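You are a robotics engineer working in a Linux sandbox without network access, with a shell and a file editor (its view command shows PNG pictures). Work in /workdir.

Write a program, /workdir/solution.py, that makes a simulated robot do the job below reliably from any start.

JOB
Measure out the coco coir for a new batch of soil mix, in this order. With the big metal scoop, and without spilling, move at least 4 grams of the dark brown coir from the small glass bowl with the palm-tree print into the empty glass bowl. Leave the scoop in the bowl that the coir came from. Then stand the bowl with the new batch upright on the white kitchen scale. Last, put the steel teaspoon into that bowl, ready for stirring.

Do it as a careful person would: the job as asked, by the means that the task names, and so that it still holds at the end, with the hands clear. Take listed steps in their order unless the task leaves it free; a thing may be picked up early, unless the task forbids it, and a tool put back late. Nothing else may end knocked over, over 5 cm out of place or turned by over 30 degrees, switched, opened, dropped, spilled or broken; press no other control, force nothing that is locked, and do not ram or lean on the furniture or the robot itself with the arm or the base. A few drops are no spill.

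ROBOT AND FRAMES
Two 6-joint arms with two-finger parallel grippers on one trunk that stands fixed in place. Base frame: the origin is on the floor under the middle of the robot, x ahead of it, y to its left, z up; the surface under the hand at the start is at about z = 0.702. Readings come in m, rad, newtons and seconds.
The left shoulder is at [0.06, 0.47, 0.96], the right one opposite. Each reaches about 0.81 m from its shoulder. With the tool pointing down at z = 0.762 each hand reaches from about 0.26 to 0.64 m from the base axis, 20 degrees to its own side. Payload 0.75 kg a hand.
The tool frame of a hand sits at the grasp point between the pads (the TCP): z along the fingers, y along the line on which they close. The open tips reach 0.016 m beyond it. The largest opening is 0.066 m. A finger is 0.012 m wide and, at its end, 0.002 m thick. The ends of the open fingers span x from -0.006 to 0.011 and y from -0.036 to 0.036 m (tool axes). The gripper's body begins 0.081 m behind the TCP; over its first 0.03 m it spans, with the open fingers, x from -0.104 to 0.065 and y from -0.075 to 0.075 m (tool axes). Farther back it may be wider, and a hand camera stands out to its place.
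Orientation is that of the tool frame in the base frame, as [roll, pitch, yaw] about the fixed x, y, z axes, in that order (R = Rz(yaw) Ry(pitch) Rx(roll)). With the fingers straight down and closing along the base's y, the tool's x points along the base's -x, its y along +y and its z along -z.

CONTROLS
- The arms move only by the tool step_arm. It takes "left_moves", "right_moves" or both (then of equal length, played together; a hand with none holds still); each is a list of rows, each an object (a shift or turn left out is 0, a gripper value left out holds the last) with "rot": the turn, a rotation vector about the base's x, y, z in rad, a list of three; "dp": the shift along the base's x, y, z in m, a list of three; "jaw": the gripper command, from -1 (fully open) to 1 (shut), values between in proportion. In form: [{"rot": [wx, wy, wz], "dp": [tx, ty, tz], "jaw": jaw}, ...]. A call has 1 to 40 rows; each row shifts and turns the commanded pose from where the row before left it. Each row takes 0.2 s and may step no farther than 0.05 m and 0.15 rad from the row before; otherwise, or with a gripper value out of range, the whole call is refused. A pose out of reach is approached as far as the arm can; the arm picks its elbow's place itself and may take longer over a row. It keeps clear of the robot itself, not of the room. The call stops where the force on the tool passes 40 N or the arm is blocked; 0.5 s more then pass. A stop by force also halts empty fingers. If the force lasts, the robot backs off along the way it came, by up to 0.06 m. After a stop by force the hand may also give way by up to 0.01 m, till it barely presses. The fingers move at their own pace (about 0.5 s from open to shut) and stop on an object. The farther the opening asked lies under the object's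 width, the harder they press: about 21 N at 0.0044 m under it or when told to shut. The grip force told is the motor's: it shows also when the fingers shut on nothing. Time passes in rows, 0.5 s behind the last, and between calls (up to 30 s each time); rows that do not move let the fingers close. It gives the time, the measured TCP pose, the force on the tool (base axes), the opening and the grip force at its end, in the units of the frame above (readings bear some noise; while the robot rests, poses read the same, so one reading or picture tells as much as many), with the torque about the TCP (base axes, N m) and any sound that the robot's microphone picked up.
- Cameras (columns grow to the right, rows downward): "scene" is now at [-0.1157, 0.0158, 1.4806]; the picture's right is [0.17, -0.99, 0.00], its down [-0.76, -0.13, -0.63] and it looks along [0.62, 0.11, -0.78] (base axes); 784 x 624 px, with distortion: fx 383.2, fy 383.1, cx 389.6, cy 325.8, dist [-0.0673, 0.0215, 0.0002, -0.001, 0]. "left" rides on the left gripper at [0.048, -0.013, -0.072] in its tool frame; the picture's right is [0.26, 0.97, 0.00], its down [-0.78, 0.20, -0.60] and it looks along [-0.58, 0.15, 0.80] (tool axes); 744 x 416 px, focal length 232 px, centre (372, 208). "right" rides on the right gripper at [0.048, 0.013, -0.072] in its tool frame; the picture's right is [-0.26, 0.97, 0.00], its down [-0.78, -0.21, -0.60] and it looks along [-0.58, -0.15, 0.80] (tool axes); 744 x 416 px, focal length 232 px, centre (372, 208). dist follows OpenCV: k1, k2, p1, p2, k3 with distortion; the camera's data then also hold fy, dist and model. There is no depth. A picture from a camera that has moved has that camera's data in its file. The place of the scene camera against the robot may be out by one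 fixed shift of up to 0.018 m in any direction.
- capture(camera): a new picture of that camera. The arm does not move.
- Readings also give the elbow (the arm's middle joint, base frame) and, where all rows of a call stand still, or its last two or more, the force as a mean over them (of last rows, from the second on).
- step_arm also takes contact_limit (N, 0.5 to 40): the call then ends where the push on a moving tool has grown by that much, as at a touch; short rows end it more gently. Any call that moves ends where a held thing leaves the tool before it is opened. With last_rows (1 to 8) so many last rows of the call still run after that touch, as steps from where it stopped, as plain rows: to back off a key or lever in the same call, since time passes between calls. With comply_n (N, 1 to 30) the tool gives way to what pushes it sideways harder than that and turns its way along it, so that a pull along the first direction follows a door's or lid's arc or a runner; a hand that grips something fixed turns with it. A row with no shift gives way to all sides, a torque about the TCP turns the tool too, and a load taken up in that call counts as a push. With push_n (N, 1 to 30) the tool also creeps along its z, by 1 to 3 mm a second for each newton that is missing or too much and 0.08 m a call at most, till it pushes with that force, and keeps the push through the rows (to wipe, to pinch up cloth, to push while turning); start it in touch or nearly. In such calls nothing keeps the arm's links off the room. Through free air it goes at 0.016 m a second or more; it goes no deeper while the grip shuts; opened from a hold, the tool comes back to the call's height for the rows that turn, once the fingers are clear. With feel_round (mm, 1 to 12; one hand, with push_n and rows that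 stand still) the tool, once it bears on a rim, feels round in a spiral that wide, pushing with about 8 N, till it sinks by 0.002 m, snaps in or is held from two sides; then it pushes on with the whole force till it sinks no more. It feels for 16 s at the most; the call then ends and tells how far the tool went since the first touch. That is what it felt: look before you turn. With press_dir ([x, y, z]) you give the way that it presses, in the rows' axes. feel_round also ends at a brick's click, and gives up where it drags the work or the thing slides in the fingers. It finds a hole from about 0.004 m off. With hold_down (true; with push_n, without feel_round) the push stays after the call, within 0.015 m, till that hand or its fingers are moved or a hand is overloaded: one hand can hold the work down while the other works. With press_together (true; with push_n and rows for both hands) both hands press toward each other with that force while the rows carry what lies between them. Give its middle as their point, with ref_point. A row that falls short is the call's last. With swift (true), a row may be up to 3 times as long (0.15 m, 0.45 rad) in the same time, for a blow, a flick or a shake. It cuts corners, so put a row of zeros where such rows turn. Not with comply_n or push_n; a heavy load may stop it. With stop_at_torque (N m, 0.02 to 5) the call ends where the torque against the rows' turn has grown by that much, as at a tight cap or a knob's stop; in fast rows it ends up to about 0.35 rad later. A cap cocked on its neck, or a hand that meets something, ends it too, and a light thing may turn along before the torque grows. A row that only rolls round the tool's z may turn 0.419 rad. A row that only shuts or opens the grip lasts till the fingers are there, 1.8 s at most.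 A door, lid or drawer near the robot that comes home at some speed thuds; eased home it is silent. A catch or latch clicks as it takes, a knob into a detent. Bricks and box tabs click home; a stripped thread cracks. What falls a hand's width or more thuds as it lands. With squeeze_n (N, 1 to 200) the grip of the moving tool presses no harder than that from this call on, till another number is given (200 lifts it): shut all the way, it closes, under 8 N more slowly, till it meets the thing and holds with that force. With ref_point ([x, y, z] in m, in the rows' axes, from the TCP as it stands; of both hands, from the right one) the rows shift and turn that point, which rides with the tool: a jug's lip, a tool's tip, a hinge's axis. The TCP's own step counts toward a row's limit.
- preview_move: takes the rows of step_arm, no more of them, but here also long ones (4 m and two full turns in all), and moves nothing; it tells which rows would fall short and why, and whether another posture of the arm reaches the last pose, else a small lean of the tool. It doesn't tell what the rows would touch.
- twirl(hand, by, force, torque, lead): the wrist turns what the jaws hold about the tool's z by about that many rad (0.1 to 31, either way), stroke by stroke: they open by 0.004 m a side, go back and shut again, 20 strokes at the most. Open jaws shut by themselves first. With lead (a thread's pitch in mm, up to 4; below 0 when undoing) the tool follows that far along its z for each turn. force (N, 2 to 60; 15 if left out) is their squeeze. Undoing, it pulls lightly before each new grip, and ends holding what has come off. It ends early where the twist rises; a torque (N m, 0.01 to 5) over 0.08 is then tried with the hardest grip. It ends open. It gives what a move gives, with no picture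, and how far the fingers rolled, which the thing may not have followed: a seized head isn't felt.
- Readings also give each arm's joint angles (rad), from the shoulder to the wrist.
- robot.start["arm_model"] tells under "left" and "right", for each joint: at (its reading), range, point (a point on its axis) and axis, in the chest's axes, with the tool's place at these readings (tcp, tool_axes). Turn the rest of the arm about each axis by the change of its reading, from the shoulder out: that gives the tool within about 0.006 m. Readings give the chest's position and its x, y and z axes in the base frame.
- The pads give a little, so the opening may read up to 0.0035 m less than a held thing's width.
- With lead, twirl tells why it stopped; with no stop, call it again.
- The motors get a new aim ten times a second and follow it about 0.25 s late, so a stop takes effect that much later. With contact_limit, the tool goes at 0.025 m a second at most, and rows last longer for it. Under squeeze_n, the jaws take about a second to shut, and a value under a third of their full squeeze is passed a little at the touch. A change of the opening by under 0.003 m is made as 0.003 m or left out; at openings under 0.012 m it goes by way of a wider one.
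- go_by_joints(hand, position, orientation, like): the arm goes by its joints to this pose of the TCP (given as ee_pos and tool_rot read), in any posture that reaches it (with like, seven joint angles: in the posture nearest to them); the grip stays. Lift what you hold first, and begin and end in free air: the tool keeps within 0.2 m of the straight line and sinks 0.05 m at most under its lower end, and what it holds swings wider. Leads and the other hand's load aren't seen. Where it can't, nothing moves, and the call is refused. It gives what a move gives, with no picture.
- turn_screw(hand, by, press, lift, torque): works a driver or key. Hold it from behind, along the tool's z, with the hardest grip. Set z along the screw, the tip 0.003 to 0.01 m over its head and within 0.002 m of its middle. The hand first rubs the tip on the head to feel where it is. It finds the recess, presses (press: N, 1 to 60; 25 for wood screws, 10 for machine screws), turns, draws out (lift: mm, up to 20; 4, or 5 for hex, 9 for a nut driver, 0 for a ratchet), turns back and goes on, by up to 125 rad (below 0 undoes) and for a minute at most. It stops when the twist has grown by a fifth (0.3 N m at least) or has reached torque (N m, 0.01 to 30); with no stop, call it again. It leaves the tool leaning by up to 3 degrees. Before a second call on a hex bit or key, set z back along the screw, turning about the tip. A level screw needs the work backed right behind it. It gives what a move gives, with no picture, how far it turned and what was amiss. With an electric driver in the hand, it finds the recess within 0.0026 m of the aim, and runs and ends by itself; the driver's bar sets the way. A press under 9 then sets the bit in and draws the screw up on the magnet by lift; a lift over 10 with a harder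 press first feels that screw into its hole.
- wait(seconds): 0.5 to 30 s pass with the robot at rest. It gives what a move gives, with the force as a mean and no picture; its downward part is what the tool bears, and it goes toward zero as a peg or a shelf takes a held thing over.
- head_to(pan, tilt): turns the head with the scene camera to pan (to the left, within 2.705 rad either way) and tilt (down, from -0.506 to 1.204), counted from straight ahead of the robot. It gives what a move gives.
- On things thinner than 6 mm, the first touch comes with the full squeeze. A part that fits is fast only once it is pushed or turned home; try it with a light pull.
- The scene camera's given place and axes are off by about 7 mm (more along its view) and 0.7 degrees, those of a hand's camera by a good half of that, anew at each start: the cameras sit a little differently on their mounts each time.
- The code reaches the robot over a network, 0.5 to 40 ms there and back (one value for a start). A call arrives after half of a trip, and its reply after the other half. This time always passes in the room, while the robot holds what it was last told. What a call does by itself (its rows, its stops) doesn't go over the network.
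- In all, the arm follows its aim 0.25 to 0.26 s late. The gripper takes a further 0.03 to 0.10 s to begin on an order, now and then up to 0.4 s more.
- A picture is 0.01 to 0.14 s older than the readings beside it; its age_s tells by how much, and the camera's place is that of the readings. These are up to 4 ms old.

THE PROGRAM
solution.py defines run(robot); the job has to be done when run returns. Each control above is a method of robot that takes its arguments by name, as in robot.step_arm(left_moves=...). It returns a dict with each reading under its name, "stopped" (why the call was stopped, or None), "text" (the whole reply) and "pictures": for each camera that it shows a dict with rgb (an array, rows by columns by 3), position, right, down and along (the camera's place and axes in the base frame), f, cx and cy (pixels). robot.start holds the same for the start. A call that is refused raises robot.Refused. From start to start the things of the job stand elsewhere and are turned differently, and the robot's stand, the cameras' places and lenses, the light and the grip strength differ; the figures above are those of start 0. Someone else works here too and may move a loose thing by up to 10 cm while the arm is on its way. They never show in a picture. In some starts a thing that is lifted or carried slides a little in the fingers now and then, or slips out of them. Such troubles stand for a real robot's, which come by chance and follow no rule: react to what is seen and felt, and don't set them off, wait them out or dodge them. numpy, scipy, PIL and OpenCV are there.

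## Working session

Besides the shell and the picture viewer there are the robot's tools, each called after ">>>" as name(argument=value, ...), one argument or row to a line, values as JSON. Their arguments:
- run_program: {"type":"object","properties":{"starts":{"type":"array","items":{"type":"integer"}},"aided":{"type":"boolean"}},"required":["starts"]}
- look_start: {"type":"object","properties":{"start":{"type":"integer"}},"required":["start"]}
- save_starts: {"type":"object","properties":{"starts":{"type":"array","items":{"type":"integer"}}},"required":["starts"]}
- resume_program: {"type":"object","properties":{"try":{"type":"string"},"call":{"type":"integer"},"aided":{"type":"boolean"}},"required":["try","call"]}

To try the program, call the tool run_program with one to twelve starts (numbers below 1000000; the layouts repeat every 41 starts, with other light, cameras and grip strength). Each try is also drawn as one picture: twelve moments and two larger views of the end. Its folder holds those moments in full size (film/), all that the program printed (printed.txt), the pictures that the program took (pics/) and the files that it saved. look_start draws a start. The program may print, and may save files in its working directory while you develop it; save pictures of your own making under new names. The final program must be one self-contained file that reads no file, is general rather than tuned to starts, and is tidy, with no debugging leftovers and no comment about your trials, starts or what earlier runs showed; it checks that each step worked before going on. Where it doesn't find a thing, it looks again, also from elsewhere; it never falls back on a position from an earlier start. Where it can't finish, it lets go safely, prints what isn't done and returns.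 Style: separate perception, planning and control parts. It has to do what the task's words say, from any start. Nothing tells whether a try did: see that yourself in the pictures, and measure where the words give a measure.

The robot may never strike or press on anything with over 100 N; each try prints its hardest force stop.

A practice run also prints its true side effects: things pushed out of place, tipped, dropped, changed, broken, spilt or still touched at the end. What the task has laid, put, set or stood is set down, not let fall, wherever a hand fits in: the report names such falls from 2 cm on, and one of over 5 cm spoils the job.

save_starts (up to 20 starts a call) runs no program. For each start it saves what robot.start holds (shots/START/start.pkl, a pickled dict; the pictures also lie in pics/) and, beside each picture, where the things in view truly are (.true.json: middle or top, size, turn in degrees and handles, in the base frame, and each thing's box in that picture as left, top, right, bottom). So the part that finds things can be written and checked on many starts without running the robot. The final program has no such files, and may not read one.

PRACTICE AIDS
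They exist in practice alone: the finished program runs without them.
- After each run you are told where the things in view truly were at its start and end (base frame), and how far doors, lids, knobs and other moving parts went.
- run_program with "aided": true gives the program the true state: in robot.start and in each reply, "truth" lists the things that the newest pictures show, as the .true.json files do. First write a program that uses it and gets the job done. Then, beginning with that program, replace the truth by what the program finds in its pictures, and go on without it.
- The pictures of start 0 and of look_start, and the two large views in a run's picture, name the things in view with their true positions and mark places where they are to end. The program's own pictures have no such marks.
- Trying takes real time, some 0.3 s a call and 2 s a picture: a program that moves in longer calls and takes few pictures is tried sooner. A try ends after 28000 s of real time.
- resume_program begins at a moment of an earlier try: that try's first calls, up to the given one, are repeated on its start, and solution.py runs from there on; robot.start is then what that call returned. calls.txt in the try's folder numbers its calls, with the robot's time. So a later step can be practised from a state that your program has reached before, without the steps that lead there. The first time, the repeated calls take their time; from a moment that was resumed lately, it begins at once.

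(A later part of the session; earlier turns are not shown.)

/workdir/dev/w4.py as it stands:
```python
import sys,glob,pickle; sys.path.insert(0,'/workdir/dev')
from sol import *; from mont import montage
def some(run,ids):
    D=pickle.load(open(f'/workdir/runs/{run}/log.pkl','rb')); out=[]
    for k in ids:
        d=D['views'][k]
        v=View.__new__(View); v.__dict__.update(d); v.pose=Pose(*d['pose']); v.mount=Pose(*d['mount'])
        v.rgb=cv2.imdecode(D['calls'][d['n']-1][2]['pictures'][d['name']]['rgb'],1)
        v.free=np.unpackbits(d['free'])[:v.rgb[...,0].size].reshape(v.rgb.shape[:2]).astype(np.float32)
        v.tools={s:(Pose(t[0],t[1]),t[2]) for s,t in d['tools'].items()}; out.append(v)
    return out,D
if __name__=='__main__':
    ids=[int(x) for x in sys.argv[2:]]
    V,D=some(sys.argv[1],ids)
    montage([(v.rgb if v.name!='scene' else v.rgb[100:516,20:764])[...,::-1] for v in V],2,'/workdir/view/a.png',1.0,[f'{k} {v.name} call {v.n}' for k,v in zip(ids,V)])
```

>>> run_program(
  starts=[67,59,101,77,78,43,42,53],
  aided=true,
)

```text
start 67: the program ran to its end; ended at 818 s after 406 calls; force stops 0; side effects: none; picture: runs/033_start67/film.png
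truly, at the start (base frame, m): flour scoop middle [0.239, -0.275, 0.723], turned -94.0 degrees; small palm-print bowl middle [0.469, -0.243, 0.738], turned -99.0 degrees; medium palm-print bowl middle [0.42, -0.05, 0.742], turned -90.0 degrees; kitchen scale pan top [0.388, 0.14, 0.72], turned -90.0 degrees; teaspoon middle [0.568, -0.024, 0.709], turned -118.0 degrees; small nursery pot middle [0.545, -0.42, 0.744], turned -90.0 degrees; kitchen scale tare button middle [0.284, 0.085, 0.721], slid to -0.0 (shut 0.0, open 0.002); kitchen scale middle [0.37, 0.14, 0.711], turned -90.0 degrees; potted climbing plant middle [0.74, -0.37, 0.815], turned -90.0 degrees; small flamingo bowl middle [0.66, 0.195, 0.738], turned -35.0 degrees; plain glass tumbler middle [0.565, 0.325, 0.745], turned -20.0 degrees
truly, at the end (base frame, m): flour scoop middle [0.445, -0.29, 0.79], turned -120.0 degrees; small palm-print bowl middle [0.469, -0.243, 0.738], turned -99.0 degrees; medium palm-print bowl middle [0.386, 0.142, 0.76], turned -95.0 degrees; kitchen scale pan top [0.388, 0.14, 0.72], turned -90.0 degrees; teaspoon middle [0.369, 0.165, 0.769], turned -35.0 degrees; small nursery pot middle [0.545, -0.42, 0.744], turned -90.0 degrees; wooden spoon middle [0.3, -0.7, 0.71], turned -90.0 degrees
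truly, parts that move: kitchen scale tare button slides from 0 (shut) to 2 (open) mm: -0 at the start, -0 to -0 on the way, -0 at the end; right table drawer slides from 0 (shut) to 300 (open) mm: 0 at the start, 0 to 0 on the way, 0 at the end; left table drawer slides from 0 (shut) to 300 (open) mm: 0 at the start, 0 to 0 on the way, 0 at the end
T: 150 the scoop isn't where it was last seen
g=5.9

start 59: the program ran to its end; ended at 780 s after 375 calls; force stops 0; side effects: none; picture: runs/033_start59/film.png
truly, at the start (base frame, m): flour scoop middle [0.245, -0.155, 0.723], turned 17.0 degrees; small palm-print bowl middle [0.46, -0.07, 0.738], turned -90.0 degrees; medium palm-print bowl middle [0.37, 0.1, 0.742], turned -90.0 degrees; kitchen scale pan top [0.338, 0.29, 0.72], turned -90.0 degrees; teaspoon middle [0.583, 0.159, 0.709], turned 27.0 degrees; kitchen scale middle [0.32, 0.29, 0.711], turned -90.0 degrees; kitchen scale tare button middle [0.234, 0.235, 0.721], slid to -0.0 (shut 0.0, open 0.002); small nursery pot middle [0.495, -0.27, 0.744], turned -90.0 degrees; small flamingo bowl middle [0.61, 0.345, 0.738], turned -35.0 degrees; plain glass tumbler middle [0.515, 0.475, 0.745], turned -20.0 degrees; potted climbing plant middle [0.69, -0.22, 0.815], turned -90.0 degrees; paper cocktail parasol middle [0.821, 0.27, 0.83], turned -85.0 degrees; palm-print tumbler middle [0.64, 0.485, 0.745], turned 0.0 degrees; flamingo stirrer middle [0.838, 0.279, 0.808], turned -89.0 degrees
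truly, at the end (base frame, m): flour scoop middle [0.413, -0.083, 0.788], turned -164.0 degrees; small palm-print bowl middle [0.46, -0.07, 0.738], turned -90.0 degrees; medium palm-print bowl middle [0.337, 0.29, 0.76], turned -96.0 degrees; kitchen scale pan top [0.338, 0.29, 0.72], turned -90.0 degrees; teaspoon middle [0.324, 0.3, 0.76], turned -83.0 degrees; wooden spoon middle [0.25, -0.55, 0.71], turned -90.0 degrees; plain glass tumbler middle [0.515, 0.475, 0.745], turned -20.0 degrees; measuring jug middle [0.5, -0.7, 0.774], turned -70.0 degrees; kitchen scale middle [0.32, 0.29, 0.711], turned -90.0 degrees; small nursery pot middle [0.495, -0.27, 0.744], turned -90.0 degrees
truly, parts that move: kitchen scale tare button slides from 0 (shut) to 2 (open) mm: -0 at the start, -0 to -0 on the way, -0 at the end
g=2.4 g=5.4 T: 316 the teaspoon isn't where it was

start 101: the program ran to its end; ended at 957 s after 453 calls; force stops 0; side effects: none; picture: runs/033_start101/film.png
truly, at the start (base frame, m): flour scoop middle [0.237, -0.232, 0.723], turned 45.0 degrees; small palm-print bowl middle [0.46, -0.17, 0.738], turned -90.0 degrees; medium palm-print bowl middle [0.37, 0.0, 0.742], turned -90.0 degrees; kitchen scale pan top [0.338, 0.19, 0.72], turned -90.0 degrees; teaspoon middle [0.566, 0.044, 0.709], turned 120.0 degrees; kitchen scale middle [0.32, 0.19, 0.711], turned -90.0 degrees; kitchen scale tare button middle [0.234, 0.135, 0.721], slid to -0.0 (shut 0.0, open 0.002); small flamingo bowl middle [0.61, 0.245, 0.738], turned -35.0 degrees; plain glass tumbler middle [0.515, 0.375, 0.745], turned -20.0 degrees; palm-print tumbler middle [0.64, 0.385, 0.745], turned 0.0 degrees; small nursery pot middle [0.495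, -0.37, 0.744], turned -90.0 degrees; paper cocktail parasol middle [0.821, 0.17, 0.83], turned -85.0 degrees
truly, at the end (base frame, m): flour scoop middle [0.436, -0.214, 0.788], turned -118.0 degrees; small palm-print bowl middle [0.46, -0.17, 0.738], turned -90.0 degrees; medium palm-print bowl middle [0.338, 0.19, 0.76], turned -93.0 degrees; kitchen scale pan top [0.338, 0.19, 0.72], turned -90.0 degrees; teaspoon middle [0.331, 0.204, 0.76], turned -36.0 degrees; small nursery pot middle [0.495, -0.37, 0.744], turned -90.0 degrees; plain glass tumbler middle [0.515, 0.375, 0.745], turned -20.0 degrees; wooden spoon middle [0.25, -0.65, 0.71], turned -90.0 degrees
truly, parts that move: kitchen scale tare button slides from 0 (shut) to 2 (open) mm: -0 at the start, -0 to -0 on the way, -0 at the end
T: 150 the right arm stopped: stopped in row 32 (right hand): the held thing 
T: 166 the scoop isn't where it was
g=7.4 T: 397 the left arm stopped: stopped in row 3 (left hand): the force on the t

start 77: the program ran to its end; ended at 1221 s after 590 calls; force stops 0; side effects: none; picture: runs/033_start77/film.png
truly, at the start (base frame, m): flour scoop middle [0.294, -0.259, 0.723], turned -171.0 degrees; small palm-print bowl middle [0.51, -0.12, 0.738], turned -90.0 degrees; medium palm-print bowl middle [0.42, 0.05, 0.742], turned -90.0 degrees; kitchen scale pan top [0.388, 0.24, 0.72], turned -90.0 degrees; teaspoon middle [0.53, 0.15, 0.709], turned -90.0 degrees; kitchen scale tare button middle [0.284, 0.185, 0.721], slid to -0.0 (shut 0.0, open 0.002); kitchen scale middle [0.37, 0.24, 0.711], turned -90.0 degrees; small nursery pot middle [0.545, -0.32, 0.744], turned -90.0 degrees
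truly, at the end (base frame, m): flour scoop middle [0.467, -0.092, 0.79], turned 149.0 degrees; small palm-print bowl middle [0.51, -0.12, 0.738], turned -90.0 degrees; medium palm-print bowl middle [0.387, 0.24, 0.76], turned -94.0 degrees; kitchen scale pan top [0.388, 0.24, 0.72], turned -90.0 degrees; teaspoon middle [0.374, 0.239, 0.759], turned 22.0 degrees; wooden spoon middle [0.3, -0.6, 0.71], turned -90.0 degrees; plain glass tumbler middle [0.565, 0.425, 0.745], turned -20.0 degrees; measuring jug middle [0.55, -0.75, 0.774], turned -70.0 degrees; small nursery pot middle [0.545, -0.32, 0.744], turned -90.0 degrees; kitchen scale middle [0.37, 0.24, 0.711], turned -90.0 degrees
truly, parts that move: kitchen scale tare button slides from 0 (shut) to 2 (open) mm: -0 at the start, -0 to -0 on the way, -0 at the end; left table drawer slides from 0 (shut) to 300 (open) mm: 0 at the start, 0 to 0 on the way, 0 at the end
T: 54 the teaspoon can't be found
T: 108 the teaspoon can't be found
T: 162 the teaspoon can't be found
T: 216 the teaspoon can't be found
g=3.1 g=6.3

start 78: the program ran to its end; ended at 837 s after 419 calls; force stops 0; side effects: none; picture: runs/033_start78/film.png
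truly, at the start (base frame, m): flour scoop middle [0.243, -0.264, 0.723], turned -54.0 degrees; small palm-print bowl middle [0.447, -0.135, 0.738], turned 1.0 degrees; medium palm-print bowl middle [0.37, 0.05, 0.742], turned -90.0 degrees; kitchen scale pan top [0.338, 0.24, 0.72], turned -90.0 degrees; teaspoon middle [0.54, 0.049, 0.709], turned -59.0 degrees; kitchen scale middle [0.32, 0.24, 0.711], turned -90.0 degrees; small flamingo bowl middle [0.61, 0.295, 0.738], turned -35.0 degrees; plain glass tumbler middle [0.515, 0.425, 0.745], turned -20.0 degrees; small nursery pot middle [0.495, -0.32, 0.744], turned -90.0 degrees; palm-print tumbler middle [0.64, 0.435, 0.745], turned 0.0 degrees
truly, at the end (base frame, m): flour scoop middle [0.413, -0.174, 0.789], turned -133.0 degrees; small palm-print bowl middle [0.447, -0.135, 0.738], turned 1.0 degrees; medium palm-print bowl middle [0.338, 0.239, 0.76], turned -89.0 degrees; kitchen scale pan top [0.338, 0.24, 0.72], turned -90.0 degrees; teaspoon middle [0.331, 0.247, 0.759], turned -43.0 degrees; wooden spoon middle [0.25, -0.6, 0.71], turned -90.0 degrees; plain glass tumbler middle [0.515, 0.425, 0.745], turned -20.0 degrees; small nursery pot middle [0.495, -0.32, 0.744], turned -90.0 degrees; measuring jug middle [0.5, -0.75, 0.774], turned -70.0 degrees; kitchen scale middle [0.32, 0.24, 0.711], turned -90.0 degrees
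truly, parts that move: kitchen scale tare button slides from 0 (shut) to 2 (open) mm: -0 at the start, -0 to -0 on the way, -0 at the end
g=0.2 g=3.0 g=5.0

start 43: the program ran to its end; ended at 723 s after 351 calls; force stops 0; side effects: none; picture: runs/033_start43/film.png
truly, at the start (base frame, m): flour scoop middle [0.274, -0.307, 0.723], turned -84.0 degrees; small palm-print bowl middle [0.477, -0.197, 0.738], turned 114.0 degrees; medium palm-print bowl middle [0.391, -0.001, 0.742], turned 178.0 degrees; kitchen scale pan top [0.388, 0.19, 0.72], turned -90.0 degrees; teaspoon middle [0.53, 0.1, 0.709], turned -90.0 degrees; kitchen scale tare button middle [0.284, 0.135, 0.721], slid to -0.0 (shut 0.0, open 0.002); kitchen scale middle [0.37, 0.19, 0.711], turned -90.0 degrees; small flamingo bowl middle [0.66, 0.245, 0.738], turned -35.0 degrees; plain glass tumbler middle [0.565, 0.375, 0.745], turned -20.0 degrees
truly, at the end (base frame, m): flour scoop middle [0.441, -0.232, 0.788], turned -136.0 degrees; small palm-print bowl middle [0.477, -0.197, 0.738], turned 114.0 degrees; medium palm-print bowl middle [0.388, 0.187, 0.76], turned 177.0 degrees; kitchen scale pan top [0.388, 0.19, 0.72], turned -90.0 degrees; teaspoon middle [0.373, 0.194, 0.76], turned 6.0 degrees; wooden spoon middle [0.3, -0.65, 0.71], turned -90.0 degrees; small nursery pot middle [0.545, -0.37, 0.744], turned -90.0 degrees; plain glass tumbler middle [0.565, 0.375, 0.745], turned -20.0 degrees
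truly, parts that move: kitchen scale tare button slides from 0 (shut) to 2 (open) mm: -0 at the start, -0 to -0 on the way, -0 at the end; right table drawer slides from 0 (shut) to 300 (open) mm: 0 at the start, 0 to 0 on the way, 0 at the end
g=4.7 g=5.8

start 42: the program ran to its end; ended at 1339 s after 648 calls; force stops 0; side effects: none; picture: runs/033_start42/film.png
truly, at the start (base frame, m): flour scoop middle [0.323, -0.315, 0.723], turned -129.0 degrees; small palm-print bowl middle [0.51, -0.22, 0.738], turned -90.0 degrees; medium palm-print bowl middle [0.42, -0.05, 0.742], turned -90.0 degrees; kitchen scale pan top [0.388, 0.14, 0.72], turned -90.0 degrees; teaspoon middle [0.554, -0.057, 0.709], turned 84.0 degrees; kitchen scale tare button middle [0.284, 0.085, 0.721], slid to -0.0 (shut 0.0, open 0.002); kitchen scale middle [0.37, 0.14, 0.711], turned -90.0 degrees; small nursery pot middle [0.545, -0.42, 0.744], turned -90.0 degrees
truly, at the end (base frame, m): flour scoop middle [0.323, -0.315, 0.723], turned -129.0 degrees; small palm-print bowl middle [0.51, -0.22, 0.738], turned -90.0 degrees; medium palm-print bowl middle [0.42, -0.05, 0.742], turned -90.0 degrees; kitchen scale pan top [0.388, 0.14, 0.72], turned -90.0 degrees; teaspoon middle [0.554, -0.057, 0.709], turned 84.0 degrees; small nursery pot middle [0.545, -0.42, 0.744], turned -90.0 degrees; wooden spoon middle [0.3, -0.7, 0.71], turned -90.0 degrees; plain glass tumbler middle [0.565, 0.325, 0.745], turned -20.0 degrees
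truly, parts that move: kitchen scale tare button slides from 0 (shut) to 2 (open) mm: -0 at the start, -0 to -0 on the way, -0 at the end; left table drawer slides from 0 (shut) to 300 (open) mm: 0 at the start, 0 to 0 on the way, 0 at the end; right table drawer slides from 0 (shut) to 300 (open) mm: 0 at the start, 0 to 0 on the way, 0 at the end
T: 54 the teaspoon can't be found
T: 108 the teaspoon can't be found
T: 162 the teaspoon can't be found
T: 216 the teaspoon can't be found
T: 270 the teaspoon can't be found
T: 324 the teaspoon can't be found
T: 378 the teaspoon can't be found
T: 432 the teaspoon can't be found
T: 486 the teaspoon can't be found
T: 540 the teaspoon can't be found
T: 594 the teaspoon can't be found
T: 648 the teaspoon can't be found
Stopped, since the teaspoon can't be found. Not done: finding the things; moving the coir into the empty bowl; leaving the scoop in the coir bowl; standing the batch on the scale; putting the teaspoon in.

start 53: the program ran to its end; ended at 822 s after 414 calls; force stops 0; side effects: none; picture: runs/033_start53/film.png
truly, at the start (base frame, m): flour scoop middle [0.258, -0.123, 0.723], turned 162.0 degrees; small palm-print bowl middle [0.46, -0.07, 0.738], turned -90.0 degrees; medium palm-print bowl middle [0.37, 0.1, 0.742], turned -90.0 degrees; kitchen scale pan top [0.338, 0.29, 0.72], turned -90.0 degrees; teaspoon middle [0.557, 0.107, 0.709], turned 57.0 degrees; small nursery pot middle [0.495, -0.27, 0.744], turned -90.0 degrees; kitchen scale tare button middle [0.234, 0.235, 0.721], slid to -0.0 (shut 0.0, open 0.002); potted climbing plant middle [0.69, -0.22, 0.815], turned -90.0 degrees; kitchen scale middle [0.32, 0.29, 0.711], turned -90.0 degrees
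truly, at the end (base frame, m): flour scoop middle [0.422, -0.035, 0.789], turned 136.0 degrees; small palm-print bowl middle [0.46, -0.07, 0.738], turned -90.0 degrees; medium palm-print bowl middle [0.337, 0.292, 0.76], turned -93.0 degrees; kitchen scale pan top [0.338, 0.29, 0.72], turned -90.0 degrees; teaspoon middle [0.332, 0.302, 0.76], turned -45.0 degrees; wooden spoon middle [0.25, -0.55, 0.71], turned -90.0 degrees; plain glass tumbler middle [0.515, 0.475, 0.745], turned -20.0 degrees; measuring jug middle [0.5, -0.7, 0.774], turned -70.0 degrees; kitchen scale middle [0.32, 0.29, 0.711], turned -90.0 degrees; small nursery pot middle [0.495, -0.27, 0.744], turned -90.0 degrees
truly, parts that move: kitchen scale tare button slides from 0 (shut) to 2 (open) mm: -0 at the start, -0 to -0 on the way, -0 at the end
g=4.8 g=7.0 T: 336 the left arm stopped: stopped in row 4 (left hand): the force on the t
T: 355 the teaspoon isn't in the fingers
```

```bash
cd /workdir && grep "find\|TROUBLE" runs/033_start42/out.txt | head -24; grep "find\|TROUBLE" runs/033_start77/out.txt | grep "tea"; sed -n 1,250p src/40_perception.py
```

```text
   #0 find scale v0-16 [364 136 703] ypr[-1  0  0] ev 0.57/911 other 0.31/905  3.5s
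   #1 find batch bowl v0-16 [411 -56 701] ypr[0 0 0] ev 0.38/921 other 0.06/575  3.0s
   #2 find coir bowl v0-16 [ 500 -227  701] ypr[0 0 0] ev 0.31/950 other 0.25/957  2.4s
   #3 find scoop v0-16 [ 299 -337  726] ypr[ 51   0 -11] ev 0.54/1081 other 0.19/1209  12.1s
   #4 find teaspoon v0-16 None ev - other 0.30/1083  5.3s
   TROUBLE 54 the teaspoon can't be found
   #5 find scale v17-33 [364 136 703] ypr[-1  0  0] ev 0.64/899 other 0.31/905  3.6s
   #6 find batch bowl v17-33 [412 -56 702] ypr[0 0 0] ev 0.41/785 other 0.05/494  3.1s
   #7 find coir bowl v17-33 [ 500 -227  702] ypr[0 0 0] ev 0.29/902 other 0.22/1083  3.2s
   #8 find scoop v17-33 [ 299 -337  726] ypr[ 52   0 -12] ev 0.60/1044 other 0.25/897  17.4s
   #9 find teaspoon v17-33 None ev - other 0.28/995  6.1s
   TROUBLE 108 the teaspoon can't be found
   #10 find scale v34-50 [364 136 703] ypr[-1  0  0] ev 0.53/869 other 0.29/905  3.4s
   #11 find batch bowl v34-50 [411 -55 701] ypr[0 0 0] ev 0.39/989 other 0.16/34  2.2s
   #12 find coir bowl v34-50 [ 499 -226  702] ypr[0 0 0] ev 0.28/771 other 0.24/867  2.1s
   #13 find scoop v34-50 [ 298 -337  727] ypr[ 51   2 -13] ev 0.50/1046 other 0.17/1059  13.1s
   #14 find teaspoon v34-50 None ev - other 0.34/1185  5.0s
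   TROUBLE 162 the teaspoon can't be found
   #15 find scale v51-67 [364 136 703] ypr[-1  0  0] ev 0.56/850 other 0.29/900  2.2s
   #16 find batch bowl v51-67 [411 -55 701] ypr[0 0 0] ev 0.40/968 other 0.18/51  1.7s
   #17 find coir bowl v51-67 [ 500 -226  702] ypr[0 0 0] ev 0.31/900 other 0.24/849  1.7s
   #18 find scoop v51-67 [ 299 -337  726] ypr[ 51   1 -11] ev 0.52/1063 other 0.20/1093  12.1s
   #19 find teaspoon v51-67 None ev - other 0.30/1136  4.8s
   TROUBLE 216 the teaspoon can't be found
   #4 find teaspoon v0-16 None ev - other 0.33/1048  5.3s
   TROUBLE 54 the teaspoon can't be found
   #9 find teaspoon v17-33 None ev - other 0.35/917  5.7s
   TROUBLE 108 the teaspoon can't be found
   #14 find teaspoon v34-50 None ev - other 0.33/1053  6.7s
   TROUBLE 162 the teaspoon can't be found
   #19 find teaspoon v51-67 None ev - other 0.34/1000  4.1s
   TROUBLE 216 the teaspoon can't be found
   #24 find teaspoon v68-84 [530 150 702] ypr[-88   0   1] ev 0.37/847 other 0.25/520  4.3s


# =============================================================================
# Perception: finding things by their outlines
# =============================================================================

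WORK_AREA = np.array([0.12, 0.8, -0.62, 0.56])
COIR_GRAMS_PER_M2 = 2200
CELL, LEVEL, DIRECTIONS = 0.002, 0.008, 16
SOFT_EDGE = {"grey": 0.05, "dark": 0.06}


@lru_cache(maxsize=18)
def channel(view, name):
    """One quality of each pixel, as a log ratio, so that exposure and colour cast only add a constant."""
    red, green, blue = cv2.split(np.log(cv2.GaussianBlur(view.rgb.astype(np.float32), (0, 0), 0.6) + 12))
    return {"grey": blue - red, "dark": -(red + green) / 2, "leaf": green - red, "palm": green - (red + blue) / 2}[name]


def slopes(image):
    return np.dstack([cv2.Sobel(image, cv2.CV_32F, *axis, scale=0.125) for axis in ((1, 0), (0, 1))])


@lru_cache(maxsize=34)
def channel_slopes(view, name):
    """A channel's slopes in the unmasked part of the picture, in thousandths."""
    return (1000 * slopes(channel(view, name)) * (cv2.erode(view.free, np.ones((3, 3))) > 0)[..., None]).astype(np.int16)


class EdgeStack:
    """How well the views agree on edges in level planes over a part of the table, for each direction."""

    def __init__(self, shape, views, grid):
        self.shape, self.views, self.grid, self.planes = shape, views, grid, {}

    def plane(self, level):
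        if level not in self.planes:
            points = self.grid.points(TABLE + level * LEVEL)
            total, count = np.zeros((DIRECTIONS,) + points.shape[:2], np.float32), 0.7
            for view in self.views:
                seen = cv2.erode(view.shows(points).astype(np.float32), np.ones((3, 3)))
                seen *= np.minimum(0.45 / np.linalg.norm(points - view.pose.p, axis=-1), 1).astype(np.float32)
                slope = slopes(cv2.GaussianBlur(view.sample(channel(view, self.shape.CUE), points), (0, 0), 0.7))
                size = np.linalg.norm(slope, axis=-1) + 1e-6
                way, strength = slope / size[..., None], seen * size / (size + SOFT_EDGE[self.shape.CUE])
                for k, (x, y, _) in enumerate(heading(np.arange(DIRECTIONS) * 2 * np.pi / DIRECTIONS).tolist()):
                    match = way[..., 1] * x + way[..., 0] * y
                    match = (match if self.shape.CUE == "dark" else np.maximum(match, 0))**2
                    total[k] += cv2.dilate(strength * match * match, np.ones((3, 3)))
                count = count + seen
            total -= total.mean(0)
            total *= 120 / count
            self.planes[level] = total.round(out=total).astype(np.int8)
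        return self.planes[level]

    def best(self, stance):
        """A map of how well the outline fits, for a thing that stands like this over each cell."""
        points, tangents, inward = outline_from(self.shape, stance, stance.p + UP)
        across = np.cross(UP, tangents)
        across *= np.sign((across * inward).sum(1, keepdims=True))
        direction = np.round(bearing(across) / (2 * np.pi) * DIRECTIONS).astype(int) % DIRECTIONS
        steps = np.round(np.c_[points[:, :2] / CELL, (points[:, 2] - TABLE) / LEVEL]).astype(int)
        rim = int(self.shape.REACH / CELL)
        rows, columns = np.array(self.grid.x.shape) - 2 * rim
        fit = np.zeros((rows, columns), np.int16)
        for (i, j, level), k in zip(steps[::2], direction[::2]):
            fit += self.plane(level)[k, rim + i:rim + i + rows, rim + j:rim + j + columns]
        return cv2.GaussianBlur(fit.astype(np.float32), (3, 3), 0.3), rim


def outline_from(shape, pose, eye):
    points, tangents, inward = shape.outline(pose.inv().apply(eye))
    return pose.apply(points), tangents @ pose.R.T, inward @ pose.R.T


def candidates(shape, views, area, stances, count):
    """The poses within the area at which the thing's outline fits best."""
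    margin = shape.REACH * np.array([-1, 1, -1, 1])
    stack = EdgeStack(shape, views, Grid(*(area + margin), CELL))
    best = which = None
    for k in range(stances.shape[0]):
        fit, rim = stack.best(stances[k])
        if best is None:
            best, which = fit, np.zeros(fit.shape, int)
        which[fit > best] = k
        best = np.maximum(best, fit)
    peaks = np.argwhere(best == cv2.dilate(best, np.ones((11, 11))))
    peaks = peaks[np.argsort(-best[tuple(peaks.T)])[:count]]
    return [stances[which[i, j]].shifted([*stack.grid.place([i + rim, j + rim]), 0]) for i, j in peaks]


def edge_matches(shape, pose, view, reach):
    """For the outline's points in view: the points, and what is known of the nearest edge across each.

    That is: how many pixels a shift of the point moves it toward the edge, how many pixels off the edge lies,
    how clear it is, and how many pixels a metre spans there.
    """
    points, tangents, inward = outline_from(shape, pose, view.pose.p)
    seen = view.shows(points)
    points, tangents, inward = points[seen], tangents[seen], inward[seen]
    if len(points) < 4:
        return None
    pixels = view.project(points)
    gain = np.stack([(view.project(points + 1e-4 * axis) - pixels) / 1e-4 for axis in np.eye(3)], -1)
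    normal = unit(turned(gain, tangents)[:, ::-1] * [1, -1] + 1e-9)
    normal *= np.where((normal * turned(gain, inward)).sum(1, keepdims=True) < 0, -1, 1)
    pull = turned(back(gain), normal)
    zoom = np.linalg.norm(pull, axis=1)
    span = np.clip(reach * zoom, 1.5, 40)
    offsets = span[:, None] * np.linspace(-1.2, 1.2, 2 * int(min(3 * span.max(), 40)) + 1)
    line = (pixels[:, None] + offsets[..., None] * normal[:, None]).astype(np.float32)
    clarity = np.zeros(offsets.shape)
    for name, weight in shape.EDGES.items():
        slope = cv2.remap(channel_slopes(view, name), line[..., 0], line[..., 1], cv2.INTER_LINEAR) / 1000
        size, rise = np.linalg.norm(slope, axis=-1) + 1e-6, (slope * normal[:, None]).sum(-1)
        rise = np.maximum(rise, 0) if name == shape.CUE else np.abs(rise)
        crest = rise >= ndimage.maximum_filter1d(rise, 3, axis=1, mode="constant", cval=np.inf)
        clarity = np.maximum(clarity, weight * crest * (rise / size)**6 * size / (size + SOFT_EDGE[name]))
    rows, best = np.arange(len(points)), (clarity * np.exp(-0.5 * (offsets / span[:, None])**2)).argmax(1)
    return points, pull, offsets[rows, best], clarity[rows, best], zoom


def refine(shape, start, views, spread, pivot=None, reach=0.008):
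    """Fit the outline to the edges in all views. Returns the pose and the evidence for it.

    The spread tells how far the pose may change: along, across and up, then in roll, pitch and yaw about the pivot.
    Each camera may be a little off its place as well, by its own slack.
    """
    frame = Pose(start.p if pivot is None else pivot, rot_z(bearing(start.R[:, 0])))
    spread = np.r_[spread, np.concatenate([view.slack for view in views])]
    x = np.zeros(len(spread))
    for reach in np.r_[np.geomspace(reach, 0.002, 6), 0.002, 0.0015]:
        pose = frame.nudged(x[:6]) @ frame.inv() @ start
        normal, pull_sum, evidence = np.diag(spread**-2.0), -x / spread**2, []
        for k, view in enumerate(views):
            own = slice(6 + 3 * k, 9 + 3 * k)
            matches = edge_matches(shape, pose.shifted(x[own]), view, reach)
            if matches is None:
                continue
            points, pull, offset, clarity, zoom = matches
            noise = 0.6 + 0.0006 * zoom
            weight = 0.25 * clarity / noise**2 / (1 + (offset / np.maximum(0.5 * reach * zoom, noise))**2)
            slope = np.zeros((len(points), len(x)))
            slope[:, :6] = np.c_[pull @ frame.R, np.cross(points - frame.p, pull) @ frame.R]
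            slope[:, own] = pull
            normal += (slope.T * weight) @ slope
            pull_sum += slope.T @ (weight * offset)
            evidence.append(clarity * np.exp(-0.5 * (offset / noise)**2))
        x += np.linalg.solve(normal, pull_sum)
    return frame.nudged(x[:6]) @ frame.inv() @ start, np.concatenate(evidence + [[]])


def resting(shape, height, yaws, pitches=(0,), rolls=(0,)):
    """Poses over the origin, turned by these angles (degrees), with the lowest point at that height over the table."""
    yaw, pitch, roll = (np.radians(angle) for angle in combinations(yaws, pitches, rolls))
    poses = Pose(R=rot_z(yaw) @ rot_y(pitch) @ rot_x(roll))
    return poses.shifted((TABLE + height - poses.apply(shape.hull)[..., 2].min(-1))[:, None] * UP)


# How each thing may lie on the table, and how far a fit may move and turn it from there.
ON_TABLE = {SCOOP: resting(SCOOP, 0, range(0, 360, 4), rolls=(-25, 0, 25)), SPOON: resting(SPOON, 0, range(0, 360, 3)),
            SCALE: resting(SCALE, 0, range(0, 180, 2)), COIR_BOWL: resting(COIR_BOWL, 0, [0]),
            BATCH_BOWL: resting(BATCH_BOWL, 0, [0])}
UPRIGHT = [0.02, 0.02, 0.0005, 0.002, 0.002, 1e-6]
SPREAD = {SCOOP: [0.02, 0.02, 0.001, 0.4, 0.02, 0.2], SPOON: [0.02, 0.02, 0.0005, 0.02, 0.005, 0.2],
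          SCALE: [0.02, 0.02, 0.0005, 0.002, 0.002, 0.1], COIR_BOWL: UPRIGHT, BATCH_BOWL: UPRIGHT}
# How a utensil may lean in a bowl: what shows of it, its stances, and how far from the bowl's middle.
LEANING = {SCOOP: (SCOOP, resting(SCOOP, 0.008, range(0, 360, 6), (26, 34, 42), (-25, 0, 25)), 0.09),
           SPOON: (SPOON_HANDLE, resting(SPOON, 0.008, range(0, 360, 5), (24, 32, 40)), 0.04)}
LOOSE = [0.015, 0.015, 0.006, 0.4, 0.15, 0.2]
# The share of an outline that chance edges may cover.
CHANCE = {SCOOP: 0.17, SPOON: 0.15, SPOON_HANDLE: 0.2, SCALE: 0.2, COIR_BOWL: 0.1, BATCH_BOWL: 0.1}


def square(middle, half):
    return np.repeat(middle[:2], 2) + half * np.array([-1, 1, -1, 1])


def share_of(points, views, name, level):
    """The share of the points that have more than that level of a quality, over all views that show them."""
    passed = [view.sample(channel(view, name), points)[view.shows(points)] > level for view in views]
    return np.concatenate(passed + [[0]]).mean()


def likeness(shape, pose, views):
    """From 0 to 1, how well the colours suit the thing: palms on the bowls, steel or white for the rest."""
    if isinstance(shape, Bowl):
        wall = np.concatenate([ring(shape.radius * 0.95, shape.height * level, 60) for level in (0.62, 0.7, 0.78)])
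        return min(share_of(pose.apply(wall), views, "palm", 0.22) / 0.05, 1)
    return min(share_of(pose.apply(shape.FACE), views, "grey", -0.45) / 0.6, 1)


def facing_scale(pose, views):
    """The scale's pose, turned round if its display and key show at the far end."""
    marks = np.zeros(2)
    for k, sign in enumerate((-1, 1)):
        end = pose.apply(np.column_stack(combinations(sign * np.linspace(0.075, 0.095, 4), np.linspace(-0.06, 0.06, 25),
                                                      SCALE.PAN[2:])))
        for view in views:
            darkness = view.sample(channel(view, "dark"), end)[view.shows(end)]
            marks[k] += np.abs(darkness - np.median(darkness)).sum() if len(darkness) > 50 else 0
    return pose if marks[0] >= marks[1] else pose @ Pose(R=rot_z(np.pi))


def best_fit(shape, starts, views, spread, trust, pivot=None):
    """The best fit from these starts, or None if none is the thing; trust tells how likely a pose is (0 to 1).

    A utensil on the table shows its whole outline clearly, so more is asked of it.
    """
    def fit(start):
        pose, evidence = refine(shape, start, views, spread, pivot)
        worth = (evidence * trust(pose) - CHANCE[shape]).sum()
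        return worth, worth / max(len(evidence), 1), pose

    fits = sorted(map(fit, starts), key=lambda result: -result[0])
    if isinstance(shape, (Scoop, Spoon)) and pivot is None:
        fits += [fit(fits[0][2] @ Pose([along, 0, 0])) for along in (-0.024, -0.012, 0.012, 0.024)]
    worth, excess, pose = max(fits, key=lambda result: result[0])
    lying = shape in LEANING and spread is SPREAD[shape]
    return pose if worth > 4 and excess > (0.2 if lying else 0.09) else None


def vacant(shape, pose, poses):
    """Whether a thing's middle lies beside the bowls and the scale, as it must unless it is being weighed."""
    others = {COIR_BOWL, BATCH_BOWL, SCALE} & set(poses) - {shape}
    if shape is SCALE or shape is BATCH_BOWL and pose.p[2] > TABLE + SCALE.PAN[2] / 2:
        others -= {BATCH_BOWL, SCALE}
    return not any(other.covers(poses[other].inv().apply(pose.apply(shape.MIDDLE))) for other in others)


def find(shape, poses, views):
    """Where the views show a thing on the table, apart from the things with known poses; or None."""
    starts = candidates(shape, views, WORK_AREA, ON_TABLE[shape], 8)
    pose = best_fit(shape, starts, views, SPREAD[shape], lambda fit: likeness(shape, fit, views) * vacant(shape, fit, poses))
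    return facing_scale(pose, views) if shape is SCALE and pose else pose


def holds_tip(bowl, place, shape, pose):
    """Whether a utensil's working end lies down in a bowl."""
    tip = place.inv().apply(pose.apply(shape.TIP))
    return np.hypot(*tip[:2]) < 0.9 * bowl.radius and tip[2] < 0.6 * bowl.height


def leaning_in(bowl, place, shape, guess, views):
    """Where the views show a utensil that leans in a bowl, or None."""
    look, stances, reach = LEANING[shape]
    starts = candidates(look, views, square(place.p, reach), stances.shifted(UP * (place.p[2] - TABLE)), 6) + [guess]
    return best_fit(look, starts, views, LOOSE, partial(holds_tip, bowl, place, shape))
```

```bash
cd /workdir && python3 dev/w4.py 033_start42 2 3 4 5 10 11 12 16; cat dev/w9.py
```

```text
# overlay of guess (red) and best in-hand fit (green): run fit_index
import sys; sys.path.insert(0,'/workdir/dev')
from w4 import *; import sol
def getfit(run,k):
    D=pickle.load(open(f'/workdir/runs/{run}/log.pkl','rb'))
    gains={nm:white_balance(View(p,nm)) for nm,p in sol._unpack(D['start'])['pictures'].items()}
    name,sh,args,ids,res=D['fits'][k]; V,_=some(run,ids)
    for v in V: v.rgb=cv2.transform(v.rgb,np.diag(gains[v.name]))
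    return name,sh,args,V,res
def overlay(V,shape,poses,out='/workdir/view/a.png',half=130,scale=1.6):
    ims=[]
    for v in V:
        im=v.rgb[...,::-1].copy(); im[v.free<0.5]=(im[v.free<0.5]*0.6+[60,0,0]).astype(np.uint8)
        c=np.clip(v.project(poses[-1].apply(shape.MIDDLE)).astype(int),half,np.array(im.shape[1::-1])-half)
        im=cv2.resize(im[c[1]-half:c[1]+half,c[0]-half:c[0]+half],None,fx=scale,fy=scale)
        for T,col in zip(poses,[(0,0,255),(0,255,0),(255,255,0)]):
            for u in v.project(outline_from(shape,T,v.pose.p)[0]): cv2.circle(im,tuple(((u-c+half)*scale).astype(int)),1,col,-1)
        ims.append(im)
    montage(ims,4,out,1.0,[v.name for v in V])
if __name__=='__main__':
    name,sh,args,V,res=getfit(sys.argv[1],int(sys.argv[2])); g,grip=Pose(*args[0]),Pose(*args[1])
    pivot=Pose(grip.p,g.R); out=[]
    for ang in np.column_stack(combinations([0,-15,15,-30,30,-45,45],[0,-12,12,24,-24],[0,-10,10])):
        st=pivot@Pose(R=rot_exp(np.radians(ang)))@pivot.inv()@g
        p,e=refine(SCOOP,st,V,[0.006,0.004,0.004,0.15,0.15,0.06],grip.p); out.append(((e-0.17).sum(),e.mean(),ang,p))
    out.sort(key=lambda o:-o[0])
    for o in out[:6]: print(round(o[0],1),round(o[1],2),o[2],np.round(np.degrees(rot_log((g.inv()@o[3]).R))),np.round((g.inv()@o[3]).p*1000))
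    overlay(V,SCOOP,[g,out[0][3]])
```

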